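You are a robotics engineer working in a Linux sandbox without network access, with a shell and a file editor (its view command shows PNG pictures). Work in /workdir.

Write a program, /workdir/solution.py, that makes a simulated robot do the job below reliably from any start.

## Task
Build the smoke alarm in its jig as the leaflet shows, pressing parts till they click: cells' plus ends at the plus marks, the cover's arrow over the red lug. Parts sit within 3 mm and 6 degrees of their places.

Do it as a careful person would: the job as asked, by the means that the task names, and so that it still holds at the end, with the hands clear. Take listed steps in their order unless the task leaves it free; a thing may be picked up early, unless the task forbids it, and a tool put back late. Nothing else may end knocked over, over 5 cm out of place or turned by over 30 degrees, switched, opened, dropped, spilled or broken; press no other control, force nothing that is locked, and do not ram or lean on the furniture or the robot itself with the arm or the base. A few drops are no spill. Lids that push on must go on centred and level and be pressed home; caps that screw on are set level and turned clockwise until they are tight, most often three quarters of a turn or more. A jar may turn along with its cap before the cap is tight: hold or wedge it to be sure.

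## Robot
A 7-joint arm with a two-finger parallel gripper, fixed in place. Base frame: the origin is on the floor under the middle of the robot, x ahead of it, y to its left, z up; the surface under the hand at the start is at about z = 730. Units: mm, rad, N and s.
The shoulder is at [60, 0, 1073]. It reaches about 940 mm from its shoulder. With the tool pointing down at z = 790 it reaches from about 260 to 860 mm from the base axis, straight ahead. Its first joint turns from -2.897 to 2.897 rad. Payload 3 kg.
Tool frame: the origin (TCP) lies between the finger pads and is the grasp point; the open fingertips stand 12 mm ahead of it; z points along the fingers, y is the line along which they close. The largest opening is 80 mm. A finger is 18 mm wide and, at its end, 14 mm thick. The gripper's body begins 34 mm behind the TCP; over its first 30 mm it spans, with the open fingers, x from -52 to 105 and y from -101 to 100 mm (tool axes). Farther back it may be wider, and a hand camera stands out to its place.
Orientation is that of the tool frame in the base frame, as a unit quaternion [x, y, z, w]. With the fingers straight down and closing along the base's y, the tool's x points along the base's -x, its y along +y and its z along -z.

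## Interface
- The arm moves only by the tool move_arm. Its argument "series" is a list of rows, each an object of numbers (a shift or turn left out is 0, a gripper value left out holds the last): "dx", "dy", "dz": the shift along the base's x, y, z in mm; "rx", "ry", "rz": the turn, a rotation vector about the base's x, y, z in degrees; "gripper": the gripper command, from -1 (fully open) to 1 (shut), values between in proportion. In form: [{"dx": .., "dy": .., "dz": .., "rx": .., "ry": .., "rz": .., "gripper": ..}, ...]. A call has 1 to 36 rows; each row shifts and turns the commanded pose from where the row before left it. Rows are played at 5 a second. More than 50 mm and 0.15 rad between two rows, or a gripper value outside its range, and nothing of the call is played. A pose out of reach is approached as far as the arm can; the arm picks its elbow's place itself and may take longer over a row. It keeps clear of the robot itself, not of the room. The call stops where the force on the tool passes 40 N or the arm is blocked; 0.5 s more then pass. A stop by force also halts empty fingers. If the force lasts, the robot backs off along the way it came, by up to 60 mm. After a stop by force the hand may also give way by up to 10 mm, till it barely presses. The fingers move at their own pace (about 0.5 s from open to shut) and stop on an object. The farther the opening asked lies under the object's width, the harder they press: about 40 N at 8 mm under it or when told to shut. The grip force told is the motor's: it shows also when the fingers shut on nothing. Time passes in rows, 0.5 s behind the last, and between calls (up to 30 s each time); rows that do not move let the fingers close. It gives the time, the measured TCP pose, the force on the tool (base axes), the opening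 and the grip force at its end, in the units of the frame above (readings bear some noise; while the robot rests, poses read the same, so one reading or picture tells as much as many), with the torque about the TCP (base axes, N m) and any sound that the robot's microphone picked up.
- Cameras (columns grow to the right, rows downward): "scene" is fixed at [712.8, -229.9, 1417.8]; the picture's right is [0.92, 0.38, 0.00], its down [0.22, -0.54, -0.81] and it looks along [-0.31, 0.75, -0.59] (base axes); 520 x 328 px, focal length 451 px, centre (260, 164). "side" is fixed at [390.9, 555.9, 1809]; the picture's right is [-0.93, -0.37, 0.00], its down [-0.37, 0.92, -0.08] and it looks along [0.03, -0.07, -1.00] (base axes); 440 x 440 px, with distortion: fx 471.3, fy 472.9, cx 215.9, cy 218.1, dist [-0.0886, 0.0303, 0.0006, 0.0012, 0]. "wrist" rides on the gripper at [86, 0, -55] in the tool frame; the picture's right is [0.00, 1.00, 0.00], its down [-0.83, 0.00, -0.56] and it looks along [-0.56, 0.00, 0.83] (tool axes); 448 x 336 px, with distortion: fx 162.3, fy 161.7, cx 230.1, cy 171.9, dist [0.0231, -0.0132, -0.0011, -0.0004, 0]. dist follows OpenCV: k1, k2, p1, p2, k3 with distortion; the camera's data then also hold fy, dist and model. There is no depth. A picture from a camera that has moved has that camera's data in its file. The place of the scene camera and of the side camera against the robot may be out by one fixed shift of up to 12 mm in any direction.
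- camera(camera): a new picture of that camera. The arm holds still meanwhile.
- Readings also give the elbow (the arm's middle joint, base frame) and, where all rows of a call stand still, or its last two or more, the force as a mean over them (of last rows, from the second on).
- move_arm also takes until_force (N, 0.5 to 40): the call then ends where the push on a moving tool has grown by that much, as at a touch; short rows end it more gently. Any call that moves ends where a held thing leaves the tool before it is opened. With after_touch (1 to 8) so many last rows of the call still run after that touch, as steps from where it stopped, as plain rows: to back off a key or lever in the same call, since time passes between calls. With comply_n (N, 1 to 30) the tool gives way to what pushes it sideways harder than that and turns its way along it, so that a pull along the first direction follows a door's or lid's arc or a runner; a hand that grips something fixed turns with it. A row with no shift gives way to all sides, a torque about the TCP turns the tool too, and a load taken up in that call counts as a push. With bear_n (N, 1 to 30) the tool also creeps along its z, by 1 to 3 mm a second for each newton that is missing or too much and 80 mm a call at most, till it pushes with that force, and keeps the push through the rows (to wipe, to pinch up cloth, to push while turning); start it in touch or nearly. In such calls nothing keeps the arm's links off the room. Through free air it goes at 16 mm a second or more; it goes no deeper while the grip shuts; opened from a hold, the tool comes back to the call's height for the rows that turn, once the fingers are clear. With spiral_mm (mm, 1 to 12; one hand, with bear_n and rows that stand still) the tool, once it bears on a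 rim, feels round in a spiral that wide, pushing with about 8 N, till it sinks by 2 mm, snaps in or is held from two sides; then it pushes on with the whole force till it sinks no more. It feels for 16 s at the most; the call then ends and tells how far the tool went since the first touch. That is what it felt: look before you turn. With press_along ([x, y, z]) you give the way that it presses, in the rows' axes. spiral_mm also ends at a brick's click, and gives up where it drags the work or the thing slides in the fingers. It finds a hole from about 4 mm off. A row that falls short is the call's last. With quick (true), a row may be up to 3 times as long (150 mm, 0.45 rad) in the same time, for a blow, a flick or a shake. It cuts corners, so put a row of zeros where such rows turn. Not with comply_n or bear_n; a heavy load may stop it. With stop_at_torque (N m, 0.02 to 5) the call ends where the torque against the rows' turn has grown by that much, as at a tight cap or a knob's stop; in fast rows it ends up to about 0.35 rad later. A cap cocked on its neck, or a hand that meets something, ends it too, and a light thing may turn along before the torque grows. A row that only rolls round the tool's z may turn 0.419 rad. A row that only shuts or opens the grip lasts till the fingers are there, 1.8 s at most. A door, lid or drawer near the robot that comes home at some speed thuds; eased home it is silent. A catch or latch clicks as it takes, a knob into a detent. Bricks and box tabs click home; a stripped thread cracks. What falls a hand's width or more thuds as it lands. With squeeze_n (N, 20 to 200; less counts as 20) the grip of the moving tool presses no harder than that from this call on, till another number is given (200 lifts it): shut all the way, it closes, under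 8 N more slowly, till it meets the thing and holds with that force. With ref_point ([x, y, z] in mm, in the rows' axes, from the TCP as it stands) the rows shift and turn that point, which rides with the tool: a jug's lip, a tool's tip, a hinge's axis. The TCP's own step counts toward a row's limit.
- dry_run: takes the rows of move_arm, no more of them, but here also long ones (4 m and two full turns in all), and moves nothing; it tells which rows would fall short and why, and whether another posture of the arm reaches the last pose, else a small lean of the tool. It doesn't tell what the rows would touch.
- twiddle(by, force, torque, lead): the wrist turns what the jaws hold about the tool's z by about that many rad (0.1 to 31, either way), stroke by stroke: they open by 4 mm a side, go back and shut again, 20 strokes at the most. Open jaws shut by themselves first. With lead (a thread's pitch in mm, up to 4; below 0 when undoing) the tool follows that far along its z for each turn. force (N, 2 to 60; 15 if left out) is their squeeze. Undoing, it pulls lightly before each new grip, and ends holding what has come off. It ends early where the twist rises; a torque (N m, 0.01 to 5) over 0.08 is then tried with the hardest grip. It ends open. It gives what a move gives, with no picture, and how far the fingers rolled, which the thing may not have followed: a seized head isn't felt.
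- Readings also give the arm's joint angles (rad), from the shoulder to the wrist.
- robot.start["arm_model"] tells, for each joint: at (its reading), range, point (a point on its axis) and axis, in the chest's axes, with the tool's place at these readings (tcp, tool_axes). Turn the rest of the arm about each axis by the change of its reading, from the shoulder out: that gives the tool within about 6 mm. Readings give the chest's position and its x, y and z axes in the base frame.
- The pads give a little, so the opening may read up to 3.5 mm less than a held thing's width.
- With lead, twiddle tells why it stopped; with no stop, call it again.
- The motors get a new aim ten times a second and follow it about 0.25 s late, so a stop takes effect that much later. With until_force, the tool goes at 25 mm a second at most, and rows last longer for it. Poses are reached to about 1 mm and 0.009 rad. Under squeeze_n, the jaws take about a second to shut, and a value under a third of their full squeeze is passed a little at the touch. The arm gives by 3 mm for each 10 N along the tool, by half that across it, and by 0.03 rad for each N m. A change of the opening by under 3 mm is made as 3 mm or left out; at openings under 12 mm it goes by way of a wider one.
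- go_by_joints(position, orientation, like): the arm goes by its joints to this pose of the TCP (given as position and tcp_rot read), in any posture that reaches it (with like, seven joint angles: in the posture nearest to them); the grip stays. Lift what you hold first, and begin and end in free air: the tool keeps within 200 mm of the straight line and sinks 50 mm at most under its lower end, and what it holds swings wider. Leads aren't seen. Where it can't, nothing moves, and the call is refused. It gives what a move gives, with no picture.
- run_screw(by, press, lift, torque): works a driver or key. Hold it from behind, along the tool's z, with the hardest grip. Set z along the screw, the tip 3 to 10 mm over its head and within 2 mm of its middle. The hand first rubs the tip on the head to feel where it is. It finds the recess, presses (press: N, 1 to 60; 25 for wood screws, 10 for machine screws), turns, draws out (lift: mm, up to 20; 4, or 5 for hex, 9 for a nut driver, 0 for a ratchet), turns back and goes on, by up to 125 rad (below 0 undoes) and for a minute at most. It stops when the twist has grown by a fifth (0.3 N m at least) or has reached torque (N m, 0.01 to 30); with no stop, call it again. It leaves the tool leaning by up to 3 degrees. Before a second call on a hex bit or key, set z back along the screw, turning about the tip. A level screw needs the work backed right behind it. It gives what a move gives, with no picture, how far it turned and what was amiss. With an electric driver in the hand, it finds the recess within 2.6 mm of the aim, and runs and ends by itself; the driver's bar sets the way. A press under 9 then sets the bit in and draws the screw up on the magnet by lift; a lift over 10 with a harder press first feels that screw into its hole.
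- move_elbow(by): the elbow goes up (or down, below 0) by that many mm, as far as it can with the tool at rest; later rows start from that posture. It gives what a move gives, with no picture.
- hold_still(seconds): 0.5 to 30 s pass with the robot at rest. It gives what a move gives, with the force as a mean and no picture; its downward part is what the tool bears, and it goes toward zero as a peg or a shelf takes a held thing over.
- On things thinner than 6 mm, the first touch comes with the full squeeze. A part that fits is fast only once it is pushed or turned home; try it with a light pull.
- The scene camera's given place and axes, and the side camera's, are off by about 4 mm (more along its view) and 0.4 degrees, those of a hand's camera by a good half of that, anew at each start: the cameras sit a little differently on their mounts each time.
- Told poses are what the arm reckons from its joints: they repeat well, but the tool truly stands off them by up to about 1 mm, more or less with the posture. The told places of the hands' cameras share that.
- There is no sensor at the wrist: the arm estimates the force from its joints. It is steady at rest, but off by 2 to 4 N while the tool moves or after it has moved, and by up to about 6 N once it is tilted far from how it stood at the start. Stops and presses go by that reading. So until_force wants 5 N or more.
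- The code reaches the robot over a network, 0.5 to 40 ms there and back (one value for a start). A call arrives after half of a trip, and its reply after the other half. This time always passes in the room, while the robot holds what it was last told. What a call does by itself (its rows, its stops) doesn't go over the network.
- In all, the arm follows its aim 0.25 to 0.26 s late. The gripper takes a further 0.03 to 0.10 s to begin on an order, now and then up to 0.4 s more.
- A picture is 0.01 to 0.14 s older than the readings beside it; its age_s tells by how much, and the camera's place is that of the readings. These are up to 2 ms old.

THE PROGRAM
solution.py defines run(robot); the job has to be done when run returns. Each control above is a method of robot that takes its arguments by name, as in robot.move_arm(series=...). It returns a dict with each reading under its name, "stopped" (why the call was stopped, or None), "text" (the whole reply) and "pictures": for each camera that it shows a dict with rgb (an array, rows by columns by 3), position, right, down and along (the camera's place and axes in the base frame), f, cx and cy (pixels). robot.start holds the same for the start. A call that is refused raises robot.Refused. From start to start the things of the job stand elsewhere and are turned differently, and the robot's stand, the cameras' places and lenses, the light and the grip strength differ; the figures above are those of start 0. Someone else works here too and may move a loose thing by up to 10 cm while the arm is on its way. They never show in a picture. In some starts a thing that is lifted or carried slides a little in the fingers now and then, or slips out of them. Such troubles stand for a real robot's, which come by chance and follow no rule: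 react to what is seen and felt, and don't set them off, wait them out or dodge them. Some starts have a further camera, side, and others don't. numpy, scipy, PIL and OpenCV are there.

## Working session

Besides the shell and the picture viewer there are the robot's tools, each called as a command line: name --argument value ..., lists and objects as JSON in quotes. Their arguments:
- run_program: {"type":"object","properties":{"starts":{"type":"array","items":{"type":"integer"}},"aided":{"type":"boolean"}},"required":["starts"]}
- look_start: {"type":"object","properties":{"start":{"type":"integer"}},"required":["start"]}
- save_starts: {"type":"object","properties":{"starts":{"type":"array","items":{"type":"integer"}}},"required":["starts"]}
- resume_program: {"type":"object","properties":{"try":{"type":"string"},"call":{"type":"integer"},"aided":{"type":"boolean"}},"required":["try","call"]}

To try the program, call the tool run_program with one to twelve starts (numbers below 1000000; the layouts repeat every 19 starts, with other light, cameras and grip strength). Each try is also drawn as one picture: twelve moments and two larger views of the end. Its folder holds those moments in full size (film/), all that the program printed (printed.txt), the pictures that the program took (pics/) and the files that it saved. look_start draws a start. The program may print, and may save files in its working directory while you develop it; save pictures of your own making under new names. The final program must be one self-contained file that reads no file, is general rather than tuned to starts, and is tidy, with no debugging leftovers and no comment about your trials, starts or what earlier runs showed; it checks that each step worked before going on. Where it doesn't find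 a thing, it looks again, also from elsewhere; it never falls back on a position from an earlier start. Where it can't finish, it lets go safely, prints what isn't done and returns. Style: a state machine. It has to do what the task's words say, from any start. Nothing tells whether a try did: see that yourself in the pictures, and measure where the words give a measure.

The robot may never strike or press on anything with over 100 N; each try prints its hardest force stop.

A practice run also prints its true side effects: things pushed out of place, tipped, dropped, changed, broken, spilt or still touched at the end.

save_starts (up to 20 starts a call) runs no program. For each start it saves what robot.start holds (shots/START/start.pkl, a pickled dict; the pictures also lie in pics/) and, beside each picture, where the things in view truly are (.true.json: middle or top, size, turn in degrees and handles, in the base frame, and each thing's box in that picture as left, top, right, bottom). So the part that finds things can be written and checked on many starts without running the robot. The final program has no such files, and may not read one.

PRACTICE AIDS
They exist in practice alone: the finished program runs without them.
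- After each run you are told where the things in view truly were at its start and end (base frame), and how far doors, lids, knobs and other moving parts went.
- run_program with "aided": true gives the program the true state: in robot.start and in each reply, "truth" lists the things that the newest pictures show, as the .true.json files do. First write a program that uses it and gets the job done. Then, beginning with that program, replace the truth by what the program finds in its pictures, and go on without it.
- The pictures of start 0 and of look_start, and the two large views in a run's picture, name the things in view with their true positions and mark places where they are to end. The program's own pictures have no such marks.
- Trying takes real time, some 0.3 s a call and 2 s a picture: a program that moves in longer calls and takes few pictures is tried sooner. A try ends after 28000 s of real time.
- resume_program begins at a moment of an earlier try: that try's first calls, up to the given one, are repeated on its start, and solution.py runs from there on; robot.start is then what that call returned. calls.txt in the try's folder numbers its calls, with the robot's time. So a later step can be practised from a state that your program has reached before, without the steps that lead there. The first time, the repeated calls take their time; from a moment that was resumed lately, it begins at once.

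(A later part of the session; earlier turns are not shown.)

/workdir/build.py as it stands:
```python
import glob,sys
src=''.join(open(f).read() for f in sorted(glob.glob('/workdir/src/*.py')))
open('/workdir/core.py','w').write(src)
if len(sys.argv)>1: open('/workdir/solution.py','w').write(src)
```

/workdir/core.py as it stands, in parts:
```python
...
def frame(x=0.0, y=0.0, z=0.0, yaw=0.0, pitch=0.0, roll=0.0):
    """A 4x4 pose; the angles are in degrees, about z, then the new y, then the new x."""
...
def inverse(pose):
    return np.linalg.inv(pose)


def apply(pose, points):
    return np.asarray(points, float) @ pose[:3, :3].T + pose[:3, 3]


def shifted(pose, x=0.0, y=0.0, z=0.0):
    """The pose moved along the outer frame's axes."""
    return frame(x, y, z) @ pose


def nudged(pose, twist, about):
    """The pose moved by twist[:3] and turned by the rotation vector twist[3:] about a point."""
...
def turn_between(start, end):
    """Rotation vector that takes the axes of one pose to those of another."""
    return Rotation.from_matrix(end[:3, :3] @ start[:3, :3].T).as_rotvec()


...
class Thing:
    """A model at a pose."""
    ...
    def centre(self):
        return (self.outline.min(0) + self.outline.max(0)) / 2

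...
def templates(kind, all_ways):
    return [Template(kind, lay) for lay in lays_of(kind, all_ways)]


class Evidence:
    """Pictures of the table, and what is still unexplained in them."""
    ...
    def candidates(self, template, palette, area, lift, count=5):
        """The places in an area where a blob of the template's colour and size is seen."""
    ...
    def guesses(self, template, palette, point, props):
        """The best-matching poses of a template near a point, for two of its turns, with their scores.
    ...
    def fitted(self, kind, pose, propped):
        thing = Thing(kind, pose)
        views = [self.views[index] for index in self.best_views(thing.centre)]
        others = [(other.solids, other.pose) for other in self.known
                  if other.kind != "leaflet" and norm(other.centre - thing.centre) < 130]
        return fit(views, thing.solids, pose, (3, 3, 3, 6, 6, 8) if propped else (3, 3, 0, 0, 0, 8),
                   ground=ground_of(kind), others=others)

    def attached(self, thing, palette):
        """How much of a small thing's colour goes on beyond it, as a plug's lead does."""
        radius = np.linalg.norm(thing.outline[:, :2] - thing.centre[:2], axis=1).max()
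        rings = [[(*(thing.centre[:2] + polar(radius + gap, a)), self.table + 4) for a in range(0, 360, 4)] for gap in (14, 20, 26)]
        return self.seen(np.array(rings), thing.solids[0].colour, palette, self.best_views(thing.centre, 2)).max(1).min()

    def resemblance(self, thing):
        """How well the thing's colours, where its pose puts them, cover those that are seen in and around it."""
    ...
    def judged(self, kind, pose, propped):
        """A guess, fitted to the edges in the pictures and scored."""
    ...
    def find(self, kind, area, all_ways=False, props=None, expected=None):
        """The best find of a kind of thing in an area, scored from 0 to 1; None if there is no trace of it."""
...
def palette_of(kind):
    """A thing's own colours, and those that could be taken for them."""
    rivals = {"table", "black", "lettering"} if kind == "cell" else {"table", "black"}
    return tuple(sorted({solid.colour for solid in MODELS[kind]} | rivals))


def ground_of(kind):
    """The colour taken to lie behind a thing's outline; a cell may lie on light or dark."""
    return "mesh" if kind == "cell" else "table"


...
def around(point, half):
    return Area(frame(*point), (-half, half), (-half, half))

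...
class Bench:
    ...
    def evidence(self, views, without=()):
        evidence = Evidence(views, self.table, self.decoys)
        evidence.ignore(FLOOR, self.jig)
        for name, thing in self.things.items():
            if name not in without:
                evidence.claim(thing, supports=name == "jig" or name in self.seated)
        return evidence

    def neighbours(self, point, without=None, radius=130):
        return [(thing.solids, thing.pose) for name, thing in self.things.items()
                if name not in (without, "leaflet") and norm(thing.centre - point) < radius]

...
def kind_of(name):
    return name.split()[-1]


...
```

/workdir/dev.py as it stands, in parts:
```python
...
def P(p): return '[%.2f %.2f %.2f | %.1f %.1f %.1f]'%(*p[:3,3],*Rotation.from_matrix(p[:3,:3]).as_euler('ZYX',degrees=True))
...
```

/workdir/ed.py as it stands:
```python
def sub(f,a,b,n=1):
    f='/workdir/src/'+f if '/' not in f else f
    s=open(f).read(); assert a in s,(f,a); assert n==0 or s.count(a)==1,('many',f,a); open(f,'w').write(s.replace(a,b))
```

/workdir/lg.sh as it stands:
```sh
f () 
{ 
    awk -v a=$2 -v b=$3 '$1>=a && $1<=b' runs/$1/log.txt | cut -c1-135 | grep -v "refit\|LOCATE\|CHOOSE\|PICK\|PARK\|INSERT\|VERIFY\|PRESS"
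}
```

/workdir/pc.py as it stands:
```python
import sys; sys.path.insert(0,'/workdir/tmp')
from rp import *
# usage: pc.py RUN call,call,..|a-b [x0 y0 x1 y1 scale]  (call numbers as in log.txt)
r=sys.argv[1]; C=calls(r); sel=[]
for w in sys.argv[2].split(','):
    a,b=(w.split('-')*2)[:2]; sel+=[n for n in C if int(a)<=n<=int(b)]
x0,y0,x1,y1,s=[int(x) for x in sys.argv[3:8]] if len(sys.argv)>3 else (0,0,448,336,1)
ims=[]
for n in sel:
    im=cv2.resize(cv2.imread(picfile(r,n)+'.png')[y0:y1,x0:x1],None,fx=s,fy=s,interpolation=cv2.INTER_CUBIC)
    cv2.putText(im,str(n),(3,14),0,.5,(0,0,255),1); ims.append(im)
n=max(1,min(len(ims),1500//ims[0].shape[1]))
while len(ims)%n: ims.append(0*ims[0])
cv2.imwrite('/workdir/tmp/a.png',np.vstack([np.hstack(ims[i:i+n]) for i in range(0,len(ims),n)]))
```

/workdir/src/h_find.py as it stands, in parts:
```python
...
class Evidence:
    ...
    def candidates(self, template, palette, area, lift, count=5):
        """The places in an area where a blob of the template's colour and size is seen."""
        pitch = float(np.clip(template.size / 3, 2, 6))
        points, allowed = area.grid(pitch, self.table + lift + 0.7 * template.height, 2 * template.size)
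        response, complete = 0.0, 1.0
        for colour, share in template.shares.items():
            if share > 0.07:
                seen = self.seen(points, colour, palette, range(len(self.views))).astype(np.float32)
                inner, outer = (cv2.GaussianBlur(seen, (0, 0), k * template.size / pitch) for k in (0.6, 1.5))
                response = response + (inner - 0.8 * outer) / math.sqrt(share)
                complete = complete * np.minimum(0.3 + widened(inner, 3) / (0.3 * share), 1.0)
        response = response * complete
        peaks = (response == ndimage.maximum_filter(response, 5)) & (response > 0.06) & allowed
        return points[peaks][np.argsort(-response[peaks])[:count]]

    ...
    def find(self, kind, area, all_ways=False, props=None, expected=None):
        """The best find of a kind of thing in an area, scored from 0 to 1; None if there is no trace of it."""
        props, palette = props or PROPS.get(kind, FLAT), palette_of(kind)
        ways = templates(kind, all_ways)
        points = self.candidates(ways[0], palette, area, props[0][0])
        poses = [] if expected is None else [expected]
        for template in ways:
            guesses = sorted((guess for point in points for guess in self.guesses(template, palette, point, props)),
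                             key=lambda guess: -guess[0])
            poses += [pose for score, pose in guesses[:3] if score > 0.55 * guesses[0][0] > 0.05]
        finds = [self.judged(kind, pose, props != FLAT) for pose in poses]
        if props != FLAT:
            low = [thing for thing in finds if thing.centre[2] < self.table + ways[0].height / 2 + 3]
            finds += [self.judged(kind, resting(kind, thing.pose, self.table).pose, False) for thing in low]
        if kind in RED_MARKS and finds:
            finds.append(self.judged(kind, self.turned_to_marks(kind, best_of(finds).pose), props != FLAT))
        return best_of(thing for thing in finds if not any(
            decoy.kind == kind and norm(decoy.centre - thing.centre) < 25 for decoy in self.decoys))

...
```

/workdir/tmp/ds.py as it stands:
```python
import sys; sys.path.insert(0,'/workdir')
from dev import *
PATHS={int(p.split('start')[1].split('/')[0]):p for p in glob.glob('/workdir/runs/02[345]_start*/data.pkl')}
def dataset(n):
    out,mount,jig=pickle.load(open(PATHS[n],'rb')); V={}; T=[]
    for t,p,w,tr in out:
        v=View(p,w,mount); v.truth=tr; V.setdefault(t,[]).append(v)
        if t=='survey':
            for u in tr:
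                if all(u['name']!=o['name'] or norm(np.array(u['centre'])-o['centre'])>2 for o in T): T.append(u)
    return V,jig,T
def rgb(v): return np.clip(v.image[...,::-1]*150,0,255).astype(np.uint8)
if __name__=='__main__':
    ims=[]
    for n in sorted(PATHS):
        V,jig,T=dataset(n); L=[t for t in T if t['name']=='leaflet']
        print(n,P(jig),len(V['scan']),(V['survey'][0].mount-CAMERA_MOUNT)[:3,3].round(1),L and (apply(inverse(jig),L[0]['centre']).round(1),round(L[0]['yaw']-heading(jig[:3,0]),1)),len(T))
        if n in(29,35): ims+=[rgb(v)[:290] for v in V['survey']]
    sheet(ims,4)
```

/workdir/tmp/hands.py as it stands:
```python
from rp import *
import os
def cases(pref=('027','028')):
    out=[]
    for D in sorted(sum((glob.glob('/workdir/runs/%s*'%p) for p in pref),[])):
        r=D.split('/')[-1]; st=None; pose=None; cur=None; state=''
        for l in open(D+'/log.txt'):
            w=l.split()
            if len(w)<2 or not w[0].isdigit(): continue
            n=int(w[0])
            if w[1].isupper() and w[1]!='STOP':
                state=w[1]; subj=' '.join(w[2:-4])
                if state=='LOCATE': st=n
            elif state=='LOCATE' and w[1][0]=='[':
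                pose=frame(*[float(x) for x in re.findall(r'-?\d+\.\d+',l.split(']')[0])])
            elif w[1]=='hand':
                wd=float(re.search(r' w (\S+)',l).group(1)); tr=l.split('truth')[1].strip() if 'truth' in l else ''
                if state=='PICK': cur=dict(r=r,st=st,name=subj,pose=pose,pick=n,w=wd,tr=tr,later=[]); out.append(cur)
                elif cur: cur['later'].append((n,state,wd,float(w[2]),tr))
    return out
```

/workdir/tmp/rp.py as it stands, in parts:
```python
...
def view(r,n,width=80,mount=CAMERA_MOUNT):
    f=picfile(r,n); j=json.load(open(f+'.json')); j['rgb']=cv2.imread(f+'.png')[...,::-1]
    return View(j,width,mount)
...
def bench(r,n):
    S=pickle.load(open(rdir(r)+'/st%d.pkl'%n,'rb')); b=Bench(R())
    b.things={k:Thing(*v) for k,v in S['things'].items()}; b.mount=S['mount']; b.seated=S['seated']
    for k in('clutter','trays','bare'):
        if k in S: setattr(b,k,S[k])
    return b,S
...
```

```bash
cd /workdir && export OMP_NUM_THREADS=1 && cat > tmp/t30.py <<'E'
from rp import *
r='030_start52'; b,S=bench(r,464)
V=[view(r,n,40,b.mount) for n in (466,468)]
th=b.things['radio']; print(P(th.pose),th.score)
ev=b.evidence(V,without=['radio'])
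j0=Evidence.judged
def j(s,kind,pose,pr):
    t=j0(s,kind,pose,pr); p,e=s.fitted(kind,pose,pr)
    print(P(pose),'->',P(t.pose),t.centre.round(1),'score %.2f res %.2f edges %.2f att %.2f'%(t.score,s.resemblance(t),e,s.attached(t,palette_of(kind)))); return t
Evidence.judged=j
f=ev.find('radio',around(th.centre,30),False,expected=th.pose)
E
cd tmp && python3 t30.py
```

```text
[66.50 570.97 730.00 | 139.2 0.0 0.0] 0.6500217883166903
[66.50 570.97 730.00 | 139.2 0.0 0.0] -> [65.31 572.03 730.00 | 139.8 0.0 0.0] [ 65.3 572.  739.8] score 0.56 res 0.63 edges 0.46 att 0.00
[85.64 563.06 736.30 | -35.8 90.0 0.0] -> [85.43 567.29 736.30 | -39.1 90.0 0.0] [ 93.5 560.6 736.3] score -0.13 res 0.16 edges 0.17 att 0.49
[92.26 564.32 736.30 | -98.5 90.0 0.0] -> [91.91 564.44 736.30 | -97.2 90.0 0.0] [ 90.3 554.7 736.3] score -0.18 res 0.13 edges 0.09 att 0.49
[70.12 568.10 730.00 | -111.7 0.0 0.0] -> [70.21 567.12 730.00 | -104.0 0.0 0.0] [ 70.2 567.1 739.8] score 0.32 res 0.38 edges 0.23 att 0.00
```

```bash
cd /workdir/tmp && export OMP_NUM_THREADS=1 && cat >> t30.py <<'E'
ways=templates('radio',False); pal=palette_of('radio')
print(ways[0].shares, ways[0].slides, ways[0].size)
pts=ev.candidates(ways[0],pal,around(th.centre,30),0); print(pts.round(1))
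for w in ways:
    for p in pts:
        for s,pose in ev.guesses(w,pal,p,FLAT): print('%.2f'%s,P(pose),Thing('radio',pose).centre.round(1))
t=Thing('radio',frame(0,0,736.3,-40,90)); t=Thing('radio',shifted(t.pose,*(np.array([69,569])-t.centre[:2])))
ev.judged('radio',t.pose,False)
t=Thing('radio',frame(0,0,736.3,140,90)); t=Thing('radio',shifted(t.pose,*(np.array([69,569])-t.centre[:2])))
ev.judged('radio',t.pose,False)
E
python3 t30.py | tail -n +6
```

```text
{np.str_('black'): np.float64(0.24509803921568626), np.str_('blue'): np.float64(0.7549019607843137)} [np.float64(0.0)] 11.396070970426017
[[ 85.9 560.  738.8]]
0.31 [92.26 564.32 736.30 | -98.5 90.0 0.0] [ 90.4 554.6 736.3]
0.31 [85.64 563.06 736.30 | -35.8 90.0 0.0] [ 94.  556.7 736.3]
0.00 [91.36 556.81 730.00 | 149.1 0.0 0.0] [ 91.4 556.8 739.8]
0.61 [70.12 568.10 730.00 | -111.7 0.0 0.0] [ 70.1 568.1 739.8]
[61.05 575.84 736.30 | -40.0 90.0 0.0] -> [60.49 576.44 736.30 | -39.5 90.0 0.0] [ 68.5 569.7 736.3] score 0.34 res 0.39 edges 0.26 att 0.00
[76.95 562.16 736.30 | 140.0 90.0 0.0] -> [75.78 563.53 736.30 | 139.6 90.0 0.0] [ 67.9 570.4 736.3] score 0.70 res 0.76 edges 0.62 att 0.00
```

```bash
cd /workdir && export OMP_NUM_THREADS=1 && cat tmp/t24.py && python3 - <<'E'
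from ed import sub
sub('h_find.py','response = response + (inner - 0.8 * outer) / math.sqrt(share)','response = response + np.minimum(inner - 0.8 * outer, 0.7 * share) / math.sqrt(share)')
sub('h_find.py','''        points = self.candidates(ways[0], palette, area, props[0][0])
        poses = [] if expected is None else [expected]
''','''        poses = [] if expected is None else [expected]
        points = [*self.candidates(ways[0], palette, area, props[0][0]), *(Thing(kind, pose).centre for pose in poses)]
''')
E
python3 build.py && cd tmp && python3 t30.py | head -14; python3 t24.py 2>&1 | tail -30
```

```text
# survey regression: datasets 02[345] with truth, and first surveys of whole runs against the first close look
from hands import *
import ds
from multiprocessing import Pool
from dev import TN
def one(x):
    if isinstance(x,int):
        V,jig,T=ds.dataset(x); b=Bench(R()); b.things={'jig':Thing('jig',jig)}; core.survey_views=lambda b:V['survey']; survey(b)
        ref={k:[np.array(u['centre']) for u in T if u['name']==TN[kind_of(k)]] for k in LARGEST_FIRST}
    else:
        n=min(int(f.split('/st')[-1][:-4]) for f in glob.glob(rdir(x)+'/st*.pkl')); b,S=bench(x,n)
        resurvey(b,x,[c for c in calls(x) if c>n][:8]); ref={}
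        for c in cases((x,)):
            if c['name'] not in ref: ref[c['name']]=[Thing(kind_of(c['name']),c['pose']).centre]
        ref['first cell']=ref['second cell']=ref.get('first cell',[])+ref.get('second cell',[]) if 'second cell' in ref else []
    s=str(x)
    for k in LARGEST_FIRST:
        t=b.things.get(k)
        if t is None: s+=' | %s NONE'%k; continue
        d=min([norm((t.centre-c)[:2]) for c in ref.get(k,[])],default=0)
        if d>9 or t.score<.47: s+=' | %s %.2f d%.0f'%(k,t.score,d)
    return s
if __name__=='__main__':
    X=sys.argv[1:] or sorted(ds.PATHS)+[d.split('/')[-1] for d in sorted(glob.glob('/workdir/runs/02[78]*'))]
    with Pool(2) as p:
        for s in p.imap(one,X):
            if '|' in s: print(s,flush=True)
[66.50 570.97 730.00 | 139.2 0.0 0.0] 0.6500217883166903
[66.50 570.97 730.00 | 139.2 0.0 0.0] -> [65.31 572.03 730.00 | 139.8 0.0 0.0] [ 65.3 572.  739.8] score 0.56 res 0.63 edges 0.46 att 0.00
[77.00 562.15 736.30 | 142.2 90.0 0.0] -> [75.79 563.53 736.30 | 139.6 90.0 0.0] [ 67.9 570.4 736.3] score 0.70 res 0.76 edges 0.62 att 0.00
[76.70 561.70 736.30 | 139.2 90.0 0.0] -> [75.78 563.52 736.30 | 139.6 90.0 0.0] [ 67.9 570.4 736.3] score 0.70 res 0.76 edges 0.62 att 0.00
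[57.63 579.11 736.30 | -45.2 90.0 0.0] -> [57.50 579.26 736.30 | -40.7 90.0 0.0] [ 65.4 572.3 736.3] score 0.52 res 0.55 edges 0.49 att 0.00
[65.92 569.50 730.00 | -36.4 0.0 0.0] -> [65.32 571.99 730.00 | -39.9 0.0 0.0] [ 65.3 572.  739.8] score 0.58 res 0.63 edges 0.49 att 0.00
[66.32 569.56 730.00 | 135.2 0.0 0.0] -> [67.13 570.96 730.00 | 142.7 0.0 0.0] [ 67.1 571.  739.8] score 0.50 res 0.61 edges 0.35 att 0.00
[66.51 569.23 730.00 | 127.3 0.0 0.0] -> [67.53 570.77 730.00 | 137.9 0.0 0.0] [ 67.5 570.8 739.8] score 0.49 res 0.59 edges 0.35 att 0.00
{np.str_('black'): np.float64(0.24509803921568626), np.str_('blue'): np.float64(0.7549019607843137)} [np.float64(0.0)] 11.396070970426017
[[ 70.7 563.8 738.8]]
0.97 [76.70 561.70 736.30 | 139.2 90.0 0.0] [ 68.8 568.6 736.3]
0.80 [65.82 570.50 730.00 | 11.6 0.0 0.0] [ 65.8 570.5 739.8]
0.92 [66.51 569.23 730.00 | 127.3 0.0 0.0] [ 66.5 569.2 739.8]
[61.05 575.84 736.30 | -40.0 90.0 0.0] -> [60.49 576.44 736.30 | -39.5 90.0 0.0] [ 68.5 569.7 736.3] score 0.34 res 0.39 edges 0.26 att 0.00
22 | chamber 0.45 d2
027_start40 | shell 0.83 d67
027_start41 | chamber 0.68 d68
027_start42 | chamber 0.51 d82 | screen 0.37 d0 | horn NONE | first cell 0.34 d0 | second cell NONE
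028_start43 | emitter 0.81 d58
028_start44 | chamber 0.64 d96
```

```bash
cd /workdir; . ./lg.sh; f 030_start53 110 310 | cut -c1-150
```

```text
117     missing []
121    [397.70 292.18 730.10 | -174.3 0.0 0.0] 0.82 truth d[-0.7  0.8  0.3] yaw -174.0 tilt 0 z[730.0, 740.0]
121    lean None w 39.3
129    moved False 0.70 truth d[-0.7  0.8  0.3] yaw -174.0 tilt 0 z[730.0, 740.0]
130    feel False z 744.8 dz -23.3 F [-2.  0.  0.]
133    hand 0.65 [-0.2 -0.9 -0.3] [ 0.  -0.4  0.4] w 37.6 [0.65] truth d[-0.5  0.3  0. ] yaw -174.0 tilt 0 z[730.0, 741.0]
135     STOP stopped in row 22: the held thing left the tool; the commanded pose is now the measured one [-1.1, 1.2, 0.1] w 0.0
135 >> chamber: it slipped out of the fingers
135 RECOVER chamber t202 p44 q3 0.4
138 SURVEY chamber t206 p44 q3 0.4
154     missing []
158    [227.98 422.81 739.35 | -52.6 0.0 180.0] 0.60 truth d[276.  -39.8  25.3] yaw -56.0 tilt 16 z[748.0, 772.0]
158    lean -33.0 w 39.1
166    moved False 0.88 truth d[276.  -39.8  25.3] yaw -56.0 tilt 16 z[748.0, 772.0]
167    feel False z 745.8 dz -22.3 F [1. 1. 2.]
170    hand 0.21 [0.  0.7 0. ] [0. 0. 0.] w 42.0 [0.21] truth d[275.7 -40.5  25.3] yaw -56.0 tilt 16 z[748.0, 772.0]
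171 >> chamber: what the fingers hold does not come loose
171 RECOVER chamber t254 p56 q3 0.5
174 SURVEY chamber t257 p56 q3 0.5
190     missing []
194    [205.26 447.13 739.35 | 125.9 0.0 180.0] 0.63 truth d[298.7 -64.1  25.3] yaw -56.0 tilt 16 z[748.0, 772.0]
194    lean 0 w 39.3
202    moved False 0.85 truth d[298.7 -64.1  25.3] yaw -56.0 tilt 16 z[748.0, 772.0]
203    feel False z 743.8 dz -24.3 F [ 1. -1.  0.]
206    hand 0.16 [0.  2.2 0. ] [0. 0. 0.] w 38.7 [0.16] truth d[300.5 -62.8  25.3] yaw -56.0 tilt 16 z[748.0, 772.0]
207 >> chamber: what the fingers hold does not come loose
207 RECOVER chamber t305 p68 q3 0.4
210 SURVEY chamber t308 p68 q3 0.5
226     missing []
230    [293.28 468.81 739.35 | -50.5 0.0 180.0] 0.64 truth d[210.7 -85.8  25.3] yaw -56.0 tilt 16 z[748.0, 772.0]
230    lean 50.0 w 39.3
236    moved False 0.76 truth d[210.7 -85.8  25.3] yaw -56.0 tilt 16 z[748.0, 772.0]
237    feel False z 746.2 dz -21.9 F [1. 2. 0.]
238     STOP stopped in row 1: the force on the tool passed its limit at 40 N (the readings are from after the stop); the c [-0.4, 0.5,
240    hand 0.43 [ 0.  -1.4 -0.1] [ 0.1  0.5 -0.4] w 40.6 [0.43] truth d[209.5 -86.6  25.2] yaw -56.0 tilt 16 z[748.0, 772.0]
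241 >> chamber: what the fingers hold does not come loose
241 RECOVER chamber t356 p80 q3 0.8
244 SURVEY chamber t359 p80 q3 0.9
260     missing ['chamber']
260 SEARCH chamber t377 p88 q3 1.0
272    [505.92 381.79 755.42 | -55.7 -14.0 8.0] 0.72 truth d[-0.8  0.6  0.1] yaw -56.0 tilt 16 z[748.0, 772.0]
272    lean None w 39.3
280    moved False 0.85 truth d[-0.8  0.6  0.1] yaw -56.0 tilt 16 z[748.0, 772.0]
281    feel False z 769.8 dz 1.7 F [-0. -0.  0.]
284    hand 0.65 [-0.1  0.  -0.1] [-0.2  0.1 -0.4] w 37.6 [0.65] truth d[-0.6  0.6  0.1] yaw -56.0 tilt 16 z[748.0, 772.0]
287    hand 0.69 [0. 0. 0.] [0. 0. 0.] w 37.6 [0.67 0.69] truth d[-0.8  0.4  0.4] yaw -45.0 tilt 0 z[766.0, 777.0]
294    feel True z 766.4 dz 1.9 F [-2. -0.  1.]
299     heard snap F [-6.5, -5.6, 19.0]
300    pushed 21 dz 0.4
308    verify chamber 0.75 [-0.12 -0.04 0.55 | -0.1 0.5 0.3] truth d[-0.5  0.6  0. ] yaw -44.0 tilt 0 z[750.0, 760.0]
308 >> chamber: seated
308 SURVEY emitter t451 p99 q3 0.5
```

```bash
cd /workdir; . ./lg.sh; f 030_start55 60 320 | cut -c1-150 | awk '!/feel True/ || ++n<8'; grep -h "refit" runs/030_start55/log.txt | head -12 | cut -c1-120
```

```text
63    feel True z 759.3 dz 0.1 F [-0.  1.  1.]
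71    verify shell 0.87 [-0.44 0.28 -0.08 | 0.1 -0.0 0.4] truth d[-4.5 -3.4  0.5] yaw -45.0 tilt 0 z[740.0, 756.0]
71 >> shell: seated
77    [183.54 590.94 741.49 | -45.2 0.2 -0.2] 0.68 truth d[-0.5  0.1 -0.6] yaw -45.0 tilt 0 z[741.0, 760.0]
77    lean None w 12.6
85    moved False -1.00 truth d[-0.5  0.1 -0.6] yaw -45.0 tilt 0 z[741.0, 760.0]
86    feel False z 761.8 dz 2.6 F [-0. -0.  2.]
89    hand 0.87 [0.1 0.2 0. ] [ 0.1  0.1 -0.2] w 11.3 [0.87 0.87 0.87] truth d[-0.4  0.3 -0.7] yaw -45.0 tilt 0 z[741.0, 760.0]
92    hand 0.77 [0. 0. 0.] [0. 0. 0.] w 11.3 [0.77 0.77] truth d[-0.1  0.5 -0.8] yaw -45.0 tilt 0 z[767.0, 786.0]
95    feel True z 768.8 dz 0.0 F [-1. -0.  1.]
103    verify board 0.80 [-0.33 0.31 0.22 | -0.2 0.0 0.2] truth d[-0.3 -0.1 -0.8] yaw -45.0 tilt 0 z[748.0, 767.0]
103 >> board: seated
103 SURVEY chamber t148 p32 q3 0.0
119     missing []
123    [283.19 392.55 730.20 | 75.9 0.0 0.0] 0.81 truth d[-0.2 -0.6  0.2] yaw 76.0 tilt 0 z[730.0, 740.0]
123    lean None w 39.3
127    moved False 0.76 truth d[-0.2 -0.6  0.2] yaw 76.0 tilt 0 z[730.0, 740.0]
128    feel False z 744.9 dz -23.9 F [-2.  1.  0.]
131    hand 0.75 [-0.  -0.1 -0. ] [ 0.  -0.2  0.2] w 38.6 [0.75] truth d[-0.3 -0.6  0.2] yaw 76.0 tilt 0 z[730.0, 741.0]
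134    hand 0.52 [0. 0. 0.] [0. 0. 0.] w 37.8 [0.51 0.52] truth d[-1.5  0.   0.4] yaw -32.0 tilt 0 z[766.0, 777.0]
140    feel True z 770.8 dz 6.0 F [-1.  2.  0.]
146    feel True z 771.1 dz 6.3 F [-0.  1.  0.]
151    feel True z 770.8 dz 6.0 F [-2.  1. -0.]
157    feel True z 770.8 dz 6.0 F [0. 2. 1.]
160    feel True z 770.7 dz 5.9 F [0. 0. 1.]
263 >> chamber: it does not go into its seat
263 RECOVER chamber t325 p45 q3 -0.2
266    hand 0.54 [0. 0. 0.] [0. 0. 0.] w 37.7 [0.44 0.54] truth d[ 0.5 -0.1  1. ] yaw 134.0 tilt 1 z[759.0, 770.0]
267    feel False z 748.0 dz -16.8 F [-2.  0.  1.]
280    [528.93 459.52 730.20 | 133.5 0.0 0.0] 0.78 truth d[-0.9  0.5  0.2] yaw 134.0 tilt 0 z[730.0, 740.0]
280    lean None w 39.3
288    moved False 0.76 truth d[-0.9  0.5  0.2] yaw 134.0 tilt 0 z[730.0, 740.0]
289    feel False z 744.3 dz -20.5 F [-1.  1.  0.]
292    hand 0.74 [-0.1  0.1 -0.1] [ 0.   0.  -0.2] w 38.6 [0.74] truth d[-0.8  0.4  0. ] yaw 134.0 tilt 0 z[730.0, 741.0]
295    hand 0.70 [0. 0. 0.] [0. 0. 0.] w 38.6 [0.69 0.7 ] truth d[-0.7  0.  -0.5] yaw -44.0 tilt 0 z[766.0, 777.0]
308    pushed 21 dz 1.7
320     heard snap F [-5.5, -7.2, 21.5]
71    refit shell 0.85 [-0.44 0.36 0.00 | 0.1 0.0 0.0] 
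103    refit shell 0.89 [-0.78 0.29 0.00 | 0.5 0.0 0.0] 
103    refit board 0.80 [-0.34 0.34 0.00 | -0.2 0.0 0.0] 
276    refit shell 0.88 [-0.62 0.79 0.00 | 0.3 0.0 0.0] 
276    refit board 0.83 [-0.67 0.76 0.00 | -0.1 0.0 0.0] 
327    refit shell 0.89 [-0.81 0.63 0.00 | 0.5 0.0 0.0] 
327    refit board 0.78 [-0.37 0.79 0.00 | -0.3 0.0 0.0] 
327    refit chamber 0.68 [-0.44 0.23 0.00 | 0.3 0.0 0.0] 
411    refit shell 0.85 [-0.65 0.72 0.00 | 0.2 0.0 0.0] 
411    refit board 0.79 [-0.59 0.70 0.00 | -0.1 0.0 0.0] 
411    refit chamber 0.77 [-0.13 0.10 0.00 | 0.5 0.0 0.0] 
495    refit shell 0.87 [-0.59 0.60 0.00 | 0.4 0.0 0.0] 
```

```bash
cd /workdir; export OMP_NUM_THREADS=1; cat tmp/hands.py; python3 pc.py 030_start55 131,134,292,295 130 150 330 300 3; grep -n '"chamber"' -A8 src/b_model.py | head -14
```

```text
from rp import *
import os
def cases(pref=('027','028')):
    out=[]
    for D in sorted(sum((glob.glob('/workdir/runs/%s*'%p) for p in pref),[])):
        r=D.split('/')[-1]; st=None; pose=None; cur=None; state=''
        for l in open(D+'/log.txt'):
            w=l.split()
            if len(w)<2 or not w[0].isdigit(): continue
            n=int(w[0])
            if w[1].isupper() and w[1]!='STOP':
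                state=w[1]; subj=' '.join(w[2:-4])
                if state=='LOCATE': st=n
            elif state=='LOCATE' and w[1][0]=='[':
                pose=frame(*[float(x) for x in re.findall(r'-?\d+\.\d+',l.split(']')[0])])
            elif w[1]=='hand':
                wd=float(re.search(r' w (\S+)',l).group(1)); tr=l.split('truth')[1].strip() if 'truth' in l else ''
                if state=='PICK': cur=dict(r=r,st=st,name=subj,pose=pose,pick=n,w=wd,tr=tr,later=[]); out.append(cur)
                elif cur: cur['later'].append((n,state,wd,float(w[2]),tr))
    return out
177:    "shell": SHELL, "board": BOARD, "chamber": CHAMBER, "cover": COVER,
178-    "emitter": optic("orange"), "receiver": optic("purple"),
179-    "horn": [disc(12.25, (4.5, 16), "brass"), disc(6, (0, 4.5), "brass"), disc(2.7, film(16), "black")],
180-    "pipe": [disc(5.65, (6, 21.5), "red"), disc(4.15, (0, 6), "red")],
181-    "radio": [block((6.3, 11.3), (5.5, 19.5), "blue"), block((4.6, 9.8), (0, 5.5), "black")],
182-    "screen": [disc(22.3, (0, 24.7), "mesh", bore=20.3), disc(22.3, (24.7, 26.5), "rim", bore=20.0),
183-               disc(20.3, (0, 0.5), "mesh", traced=False)],
184-    "lid": [disc(22.3, (4.3, 11.8), "grey"), disc(19.5, (0, 4.3), "grey", traced=False)],
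185-    "cell": [disc(6.85, (-24.3, 15), "indigo"), disc(6.85, (15, 24.3), "lilac")],
```

View /workdir/tmp/a.png

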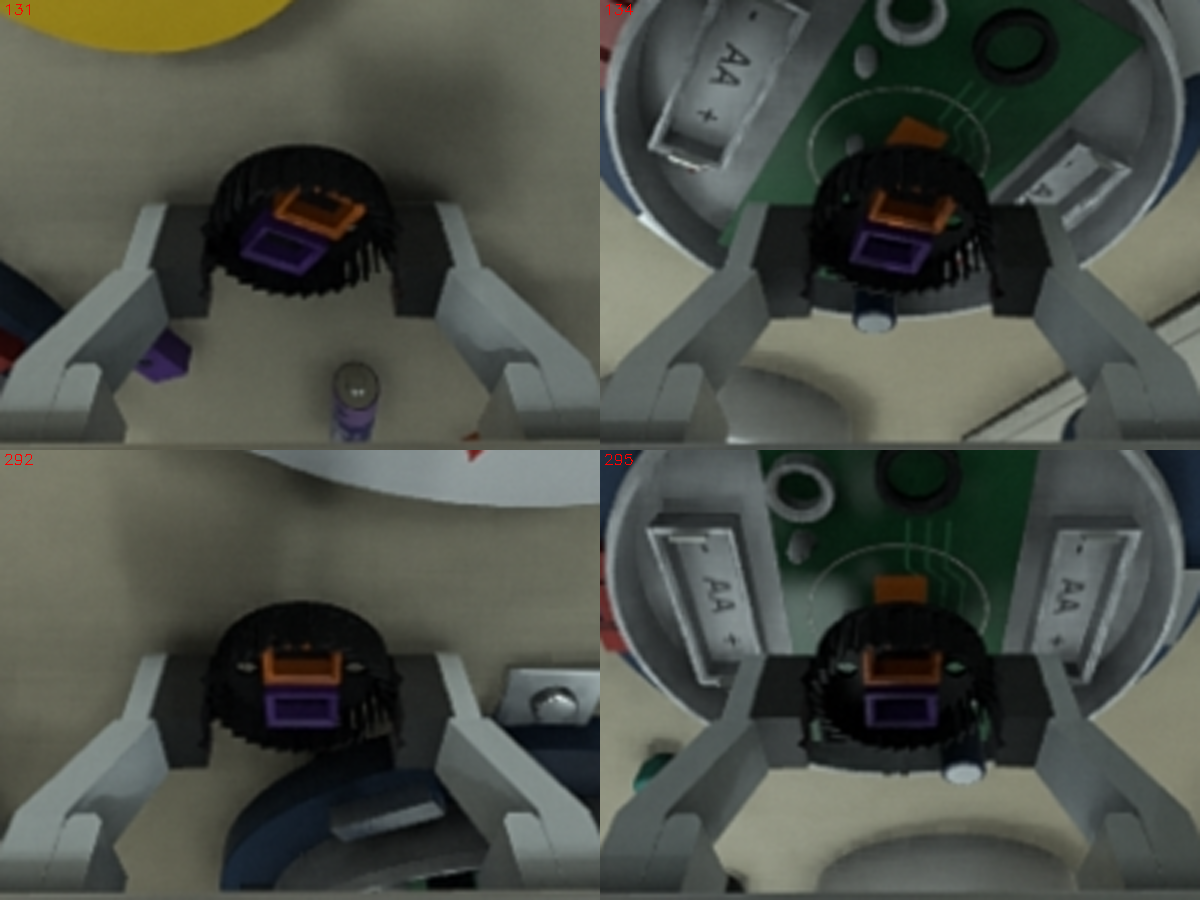

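```bash
cd /workdir/tmp; export OMP_NUM_THREADS=1; cat > t31.py <<'E'
from hands import *
from multiprocessing import Pool
def one(c):
    out=[]
    kind=kind_of(c['name']); b,S=bench(c['r'],c['st']); b.things.pop(c['name'],None)
    def fv(v,held,lee,spans=(4,2.5,1.5)):
        p,s=fit([v],MODELS[kind],v.tool@held,lee,spans,ground_of(kind),b.neighbours(v.tool[:3,3]),v.tool); return inverse(v.tool)@p,s
    v=view(c['r'],c['pick'],c['w'],b.mount); held,cl=fv(v,inverse(v.tool)@c['pose'],(0.5,1.5,0.7,1,1,2.5))
    for n,st,wd,sc,tr in c['later'][:1]:
        v=view(c['r'],n,wd,b.mount); un=fv(v,held,(.05,)*6,(1.5,))[1]
        cen=Thing(kind,held).centre if kind!='board' else apply(held,(46.1,19.1,0))
        res=[]
        for turn in (0,-9,9,-18,18):
            h=nudged(held,np.r_[0,0,0,0,0,math.radians(turn)],cen)
            s,score=fv(v,h,(1,0.3,1.5,2,3,5)); res.append((score,np.degrees(turn_between(held,s)).round(1),(s-held)[:3,3].round(1)))
        best=max(res,key=lambda x:x[0])
        out.append('%s %s %d %s clear %.2f un %.2f best %.2f %s %s | %s'%(c['r'],c['name'],n,st,cl,un,*best,tr[:40]))
    return out
if __name__=='__main__':
    C=[c for c in cases(('027','028','030')) if c['name'] in sys.argv[1:] and c['later']]
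    with Pool(2) as p:
        for o in p.imap(one,C):
            for l in o: print(l)
E
python3 t31.py chamber board cover | cut -c1-170
```

```text
027_start39 board 87 INSERT clear 0.78 un 0.73 best 0.77 [ 0.6  0.5 -0.1] [ 0.1 -0.1 -0.1] | d[-0.3  0.4 -0.9] yaw -45.0 tilt 0 z[767
027_start39 chamber 143 INSERT clear 0.71 un 0.64 best 0.66 [-0.4 -0.8 -0.2] [-0.2  0.1  0.2] | d[-0.9  1.1  0.5] yaw -44.0 tilt 1 z[766
027_start40 board 124 INSERT clear 0.79 un 0.66 best 0.67 [-0.   0.2 -0. ] [ 0.  0. -0.] | d[-0.9  0.1  0.1] yaw -45.0 tilt 0 z[767
027_start40 chamber 174 INSERT clear 0.71 un 0.61 best 0.64 [-0.2 -0.3  0.3] [-0.   0.1  0.1] | d[-1.1 -0.1 -0.3] yaw -45.0 tilt 1 z[767
027_start40 cover 781 INSERT clear 0.92 un 0.83 best 0.85 [ 0.1 -0.3  0.8] [ 0.1 -0.   0.1] | d[-1.2  1.  -0.1] yaw -44.0 tilt 0 z[767
027_start41 board 107 PARK clear 0.84 un 0.90 best 0.91 [-0.2  0.  -0.1] [-0.   0.1 -0.1] | d[-0.1 -1.2 -0.2] yaw 126.0 tilt 0 z[755
027_start41 board 133 INSERT clear 0.84 un 0.67 best 0.69 [-0.1 -0.3 -0.1] [ 0.1 -0.1  0. ] | d[ 0.3 -0.3 -0.2] yaw -46.0 tilt 0 z[766
027_start41 chamber 181 INSERT clear 0.77 un 0.71 best 0.77 [-0.3  0.5 -1.4] [0.1 0.2 0.2] | d[ 0.2 -0.9  0.1] yaw -46.0 tilt 0 z[766
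027_start41 cover 833 INSERT clear 0.91 un 0.91 best 0.90 [ 0.1 -0.1  0.4] [0.1 0.  0.1] | d[0.  0.2 0.5] yaw -45.0 tilt 0 z[767.0,
027_start42 board 94 INSERT clear 0.89 un 0.37 best 0.70 [1.  3.2 2.4] [-0.6 -2.   2.3] | d[-1.8 -2.3 -2.4] yaw 132.0 tilt 2 z[762
028_start43 board 92 INSERT clear 0.85 un 0.63 best 0.64 [-0.2  0.1  0.1] [ 0. -0.  0.] | d[ 0.2 -0.4 -0.5] yaw -45.0 tilt 0 z[766
028_start43 chamber 139 INSERT clear 0.72 un 0.63 best 0.65 [-0.1 -0.1  0.1] [-0.1  0.   0.3] | d[ 0.4 -0.8  0.8] yaw -45.0 tilt 1 z[766
028_start44 board 176 INSERT clear 0.86 un 0.74 best 0.75 [-0.1 -0.5  0. ] [-0.1  0.1  0.1] | d[0.9 0.9 0. ] yaw -89.0 tilt 0 z[766.0,
028_start44 chamber 229 INSERT clear 0.66 un 0.58 best 0.61 [-0.5  0.2  0. ] [0.  0.1 0.1] | d[ 0.4  0.7 -0.6] yaw -89.0 tilt 1 z[766
028_start45 board 92 INSERT clear 0.85 un 0.67 best 0.68 [ 0.2 -0.2  0.1] [ 0.  -0.  -0.2] | d[1.4 0.6 0.7] yaw -45.0 tilt 0 z[766.0,
028_start45 chamber 124 INSERT clear 0.72 un 0.61 best 0.63 [-0.4 -0.2  0. ] [-0.   0.1  0.2] | d[1.5 0.7 1.2] yaw -45.0 tilt 1 z[766.0,
028_start46 board 91 INSERT clear 0.88 un 0.77 best 0.77 [0.2 0.1 0.1] [ 0.1 -0.1 -0.2] | d[ 0.7  0.3 -0.3] yaw -41.0 tilt 0 z[766
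028_start46 board 123 PARK clear 0.76 un 0.91 best 0.96 [0.4 0.  0.1] [-0.2 -0.  -0.3] | d[ 1.1  1.1 -1. ] yaw 10.0 tilt 2 z[751.
028_start46 board 154 INSERT clear 0.90 un 0.77 best 0.77 [ 0.1 -0.1  0.1] [-0.1  0.1  0. ] | d[ 0.6 -0.1 -0.8] yaw -46.0 tilt 0 z[766
028_start46 chamber 204 INSERT clear 0.71 un 0.71 best 0.72 [-0.3  0.4  0.1] [0.  0.1 0.1] | d[0.4 0.4 0.9] yaw -47.0 tilt 0 z[766.0,
028_start47 board 150 INSERT clear 0.95 un 0.17 best 0.67 [-0.4  3.7  1.8] [ 2.7 -0.5  1.2] | d[ 1.1  1.1 -1.4] yaw -47.0 tilt 4 z[763
028_start47 board 204 INSERT clear 0.63 un 0.66 best 0.70 [ 0.4  0.2 -0.2] [-0.3 -0.   0.1] | d[ 0.6 -0.1 -0.9] yaw -45.0 tilt 1 z[765
028_start47 chamber 251 INSERT clear 0.71 un 0.58 best 0.59 [ 0.2 -0.3 -0.4] [-0.2 -0.   0.1] | d[ 0.2 -1.2  1. ] yaw -43.0 tilt 0 z[766
028_start48 board 91 INSERT clear 0.82 un 0.78 best 0.79 [-0.  -0.3 -0.2] [ 0.2  0.2 -0.6] | d[ 0.6  1.  -0.5] yaw -46.0 tilt 0 z[766
028_start48 chamber 138 INSERT clear 0.72 un 0.61 best 0.63 [-0.1 -0.9  0.4] [-0.2  0.  -0. ] | d[-0.2  1.2  0.2] yaw -45.0 tilt 0 z[767
028_start48 cover 965 INSERT clear 0.93 un 0.89 best 0.88 [ 0.1 -0.1  0.2] [ 0.1 -0.   0.1] | d[ 0.4  0.1 -0. ] yaw -44.0 tilt 1 z[767
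028_start49 board 139 INSERT clear 0.76 un 0.68 best 0.70 [ 0.1 -0.3  0.2] [-0.1  0.1  0.1] | d[ 0.   0.4 -1. ] yaw -46.0 tilt 0 z[766
028_start50 board 90 INSERT clear 0.81 un 0.65 best 0.66 [ 0.  -0.1  0.1] [ 0.   0.  -0.1] | d[ 0.8  0.5 -0.3] yaw -45.0 tilt 0 z[766
028_start50 chamber 132 INSERT clear 0.65 un 0.57 best 0.58 [ 0.3 -0.7  0.5] [-0.3 -0.1  0.2] | d[1.1 0.  0.2] yaw -45.0 tilt 0 z[767.0,
030_start51 board 90 INSERT clear 0.81 un 0.80 best 0.81 [0.1 0.2 0.1] [ 0.1 -0.  -0. ] | d[ 0.9  0.3 -0.8] yaw -45.0 tilt 0 z[766
030_start51 chamber 140 INSERT clear 0.67 un 0.66 best 0.68 [-0.3 -0.2 -0.1] [-0.1  0.1  0.2] | d[ 0.9 -0.6 -0.5] yaw -45.0 tilt 1 z[766
030_start51 cover 766 INSERT clear 0.91 un 0.90 best 0.90 [ 0.  -0.1 -0.4] [0.1 0.  0.1] | d[ 0.7 -0.8  0.6] yaw -46.0 tilt 0 z[766
030_start52 board 122 INSERT clear 0.81 un 0.81 best 0.82 [ 0.  0. -0.] [ 0.  -0.   0.1] | d[0.6 0.2 0.5] yaw -46.0 tilt 1 z[766.0,
030_start52 chamber 171 PARK clear 0.68 un 0.67 best 0.70 [ 0.9 -1.7 -0.1] [-0.6 -0.2  0. ] | d[0.6 0.2 0.4] yaw 140.0 tilt 0 z[758.0,
030_start52 chamber 192 INSERT clear 0.73 un 0.74 best 0.76 [0.1 0.  0.4] [-0.2 -0.1  0.3] | d[0.6 0.1 0.6] yaw -45.0 tilt 0 z[766.0,
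030_start53 board 86 INSERT clear 0.82 un 0.59 best 0.61 [-0.3 -0.2 -0. ] [-0.2  0.1 -0.2] | d[-0.4 -0.   0.1] yaw -45.0 tilt 0 z[766
030_start53 chamber 287 INSERT clear 0.64 un 0.67 best 0.69 [-0.5  0.3 -1.3] [-0.  0. -0.] | d[-0.8  0.4  0.4] yaw -45.0 tilt 0 z[766
030_start53 cover 877 INSERT clear 0.91 un 0.88 best 0.89 [-0.  -0.3  0.3] [0. 0. 0.] | d[0.3 0.7 0.4] yaw -45.0 tilt 0 z[767.0,
030_start54 board 92 INSERT clear 0.64 un 0.78 best 0.79 [0.  0.3 0.1] [-0.  -0.1  0.2] | d[-0.6 -0.5 -0.5] yaw -46.0 tilt 0 z[766
030_start54 chamber 140 INSERT clear 0.66 un 0.65 best 0.65 [0.5 0.1 2.2] [ 0.  -0.1  0.1] | d[ 0.1 -0.2 -0.2] yaw -46.0 tilt 1 z[766
030_start54 cover 799 INSERT clear 0.91 un 0.21 best 0.89 [ 0.2  0.1 -3.4] [ 0.2 -0.2  1.5] | d[-0.9 -0.6  0.4] yaw -42.0 tilt 1 z[765
030_start55 board 92 INSERT clear 0.87 un 0.76 best 0.78 [-0.1 -0.1 -0. ] [ 0.1  0.1 -0.2] | d[-0.1  0.5 -0.8] yaw -45.0 tilt 0 z[767
030_start55 chamber 134 INSERT clear 0.75 un 0.51 best 0.70 [ -0.4  -0.  -13.7] [0.1 0.2 0.1] | d[-1.5  0.   0.4] yaw -32.0 tilt 0 z[766
030_start55 chamber 295 INSERT clear 0.74 un 0.70 best 0.70 [ 0.2 -0.2  0.3] [-0.1 -0.1  0. ] | d[-0.7  0.  -0.5] yaw -44.0 tilt 0 z[766
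030_start55 cover 887 INSERT clear 0.93 un 0.89 best 0.92 [-0.  -0.2 -0.4] [-0.  -0.   0.1] | d[-0.7  0.2  0.5] yaw -46.0 tilt 0 z[767
030_start56 board 126 INSERT clear 0.90 un 0.67 best 0.69 [-0.3 -1.  -0.4] [ 0.2  0.4 -1. ] | d[ 0.5 -0.9  0. ] yaw -46.0 tilt 0 z[766
030_start56 chamber 160 INSERT clear 0.71 un 0.67 best 0.68 [-0.1 -0.4  0.1] [-0.1  0.1  0. ] | d[ 0.6 -1.2  0.1] yaw -46.0 tilt 0 z[766
030_start56 cover 818 INSERT clear 0.90 un 0.87 best 0.88 [ 0.  -0.5  0.7] [0.2 0.  0.1] | d[ 1.3 -1.4  0.1] yaw -45.0 tilt 0 z[767
030_start57 board 90 INSERT clear 0.83 un 0.74 best 0.74 [0.3 0.1 0.1] [ 0.1 -0.1 -0.2] | d[ 0.7 -1.5 -0.5] yaw -45.0 tilt 1 z[766
030_start57 chamber 138 INSERT clear 0.71 un 0.65 best 0.66 [-0.4 -0.3 -0. ] [-0.1  0.1  0. ] | d[ 0.5 -1.1  0.4] yaw -45.0 tilt 0 z[766
030_start57 cover 698 INSERT clear 0.92 un 0.15 best 0.89 [ 0.1  0.1 -0.4] [ 0.2 -0.1  2.7] | d[-0.2 -0.9  0.3] yaw -46.0 tilt 0 z[765
030_start58 board 89 INSERT clear 0.82 un 0.75 best 0.78 [ 0.7  0.7 -0. ] [ 0.2 -0.2  0. ] | d[-0.2  1.4 -1.1] yaw -45.0 tilt 1 z[765
030_start58 chamber 134 INSERT clear 0.67 un 0.62 best 0.64 [-0.3 -0.7 -0.1] [-0.3  0.1  0.1] | d[-0.4  1.   0.8] yaw -44.0 tilt 0 z[767
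030_start58 cover 798 INSERT clear 0.90 un 0.85 best 0.86 [-0.1 -0.1  0.3] [0.1 0.  0.1] | d[-0.7  1.2 -0.1] yaw -45.0 tilt 0 z[767
```

```bash
cd /workdir; cat runs/02[678]*/log.txt runs/030*/log.txt | grep -o "heard.* F" | sort | uniq -c; cat runs/030_start54/sounds.txt; . ./lg.sh; f 030_start54 195 362 | cut -c1-150
```

```text
      1 heard pop F
    163 heard snap F
211.0 heard: snap
325.4 heard: snap
444.0 heard: snap
445.1 heard: pop
564.1 heard: snap
700.7 heard: snap
739.8 heard: snap
827.6 heard: snap
885.0 heard: snap
974.3 heard: snap
1039.6 heard: snap
1079.8 heard: snap
1128.0 heard: snap
195    hand 0.69 [-0.1 -0.1 -0.8] [-0.2 -0.2  0.1] w 11.1 [0.69] truth d[ 0.1 -1.3 -0.4] yaw 177.0 tilt 90 z[730.0, 738.0]
198    hand 0.91 [0. 0. 0.] [0. 0. 0.] w 11.1 [0.87 0.91] truth d[ 0.7  0.7 -0.4] yaw -127.0 tilt 7 z[757.0, 777.0]
199    feel False z 750.6 dz -13.0 F [-1.  1.  4.]
200    feel True z 748.2 dz -15.4 F [-0.  1.  4.]
208    [543.82 375.12 730.00 | 50.5 0.0 0.0] 0.85 truth d[-0.8 -0.1 -0.2] yaw -127.0 tilt 0 z[730.0, 749.0]
208    lean None w 11.6
212    moved False 0.80 truth d[-0.8 -0.1 -0.2] yaw -127.0 tilt 0 z[730.0, 749.0]
213    feel False z 750.1 dz -13.5 F [-1.  1.  1.]
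216    hand 0.89 [-0.3  0.3 -0.6] [ 0.  -0.2  0. ] w 11.1 [0.89] truth d[-0.8 -0.5  0.1] yaw -130.0 tilt 0 z[730.0, 749.0]
219    hand 0.91 [0. 0. 0.] [0. 0. 0.] w 11.1 [0.9  0.91] truth d[ 0.3 -0.4 -0.6] yaw -46.0 tilt 0 z[769.0, 788.0]
226    feel True z 776.1 dz 4.6 F [-0.  1.  1.]
231    feel True z 775.3 dz 3.8 F [-0.  1.  1.]
237    feel True z 776.7 dz 5.2 F [0. 0. 1.]
243    feel True z 773.4 dz 1.9 F [-0.  1.  1.]
246     heard snap F [-5.7, -5.2, 14.6]
247    pushed 21 dz 1.0
255    verify emitter 0.89 [0.45 -0.33 1.78 | 180.0 1.0 1.0] truth d[-0.6 -0.3 -1.9] yaw -46.0 tilt 0 z[752.0, 771.0]
255 >> emitter: seated
259    [434.99 136.02 733.97 | 111.5 90.0 0.0] 0.80 truth d[-0.6 -0.6  0. ] yaw -68.0 tilt 90 z[730.0, 738.0]
259    lean 0 w 11.6
266    moved False 0.79 truth d[-0.6 -0.6  0. ] yaw -68.0 tilt 90 z[730.0, 738.0]
267    feel False z 743.6 dz -27.9 F [0. 0. 3.]
270    hand 0.91 [-0.1 -0.1 -0.4] [-0.1  0.1  0.2] w 10.8 [0.91] truth d[ 0.3 -0.8 -0.4] yaw 12.0 tilt 90 z[730.0, 738.0]
273    hand 0.83 [0. 0. 0.] [0. 0. 0.] w 10.8 [0.82 0.83] truth d[-0.4 -0.8 -0.7] yaw 0.0 tilt 90 z[757.0, 765.0]
274    feel False z 746.2 dz -25.3 F [1. 1. 0.]
275    feel True z 743.8 dz -27.7 F [0. 1. 0.]
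283    [409.90 159.36 733.97 | 131.0 90.0 0.0] 0.81 truth d[-0.8 -0.3  0. ] yaw -49.0 tilt 90 z[730.0, 738.0]
283    lean -33.0 w 11.6
291    moved False 0.73 truth d[-0.8 -0.3  0. ] yaw -49.0 tilt 90 z[730.0, 738.0]
292    feel False z 745.7 dz -25.8 F [2. 1. 4.]
295    hand 0.72 [-0.2 -0.3 -0.6] [-0.1 -0.2 -0. ] w 11.1 [0.72] truth d[ 0.3 -1.  -0.2] yaw 33.0 tilt 90 z[730.0, 738.0]
298    hand 0.59 [0. 0. 0.] [0. 0. 0.] w 11.1 [0.56 0.59] truth d[-0.7  0.7 -0.2] yaw -27.0 tilt 7 z[757.0, 777.0]
299    feel False z 751.3 dz -20.2 F [-1.  2. -4.]
300    feel True z 748.5 dz -23.0 F [-1.  2. -3.]
308    [395.80 212.02 730.00 | -30.8 0.0 0.0] 0.84 truth d[-0.8 -0.  -0.2] yaw -27.0 tilt 0 z[730.0, 749.0]
308    lean None w 11.6
311    moved False 0.85 truth d[-0.8 -0.  -0.2] yaw -27.0 tilt 0 z[730.0, 749.0]
312    feel False z 749.6 dz -21.9 F [-0.  2.  0.]
315    hand 0.86 [-0.5 -0.5 -0.8] [-0.  -0.7  0. ] w 11.1 [0.86] truth d[-0.7 -0.7 -0.1] yaw -33.0 tilt 0 z[730.0, 749.0]
318    hand 0.91 [0. 0. 0.] [0. 0. 0.] w 11.1 [0.85 0.91] truth d[-0.6 -0.5 -0.1] yaw -47.0 tilt 1 z[770.0, 789.0]
323    feel True z 776.0 dz 5.0 F [-0.  2.  2.]
329    feel True z 776.1 dz 5.1 F [-2.  1.  1.]
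335    feel True z 776.2 dz 5.2 F [-1.  1.  1.]
338    feel True z 775.4 dz 4.4 F [-1.  1. -0.]
343    feel True z 772.7 dz 1.7 F [-0.  1.  3.]
347     heard snap F [-4.0, -4.6, 19.9]
348     heard pop F [-1.0, -0.6, 4.2]
348    pushed 21 dz 1.9
356    verify receiver 0.90 [0.65 -0.36 2.92 | -2.7 -1.4 -0.1] truth d[-0.4 -0.2 -1.1] yaw -46.0 tilt 0 z[753.0, 772.0]
356 >> receiver: seated
360    [261.69 304.32 735.46 | 132.8 90.0 0.0] 0.90 truth d[ 0.1 -0.7  0.5] yaw 133.0 tilt 90 z[730.0, 742.0]
360    lean 0 w 10.9
```

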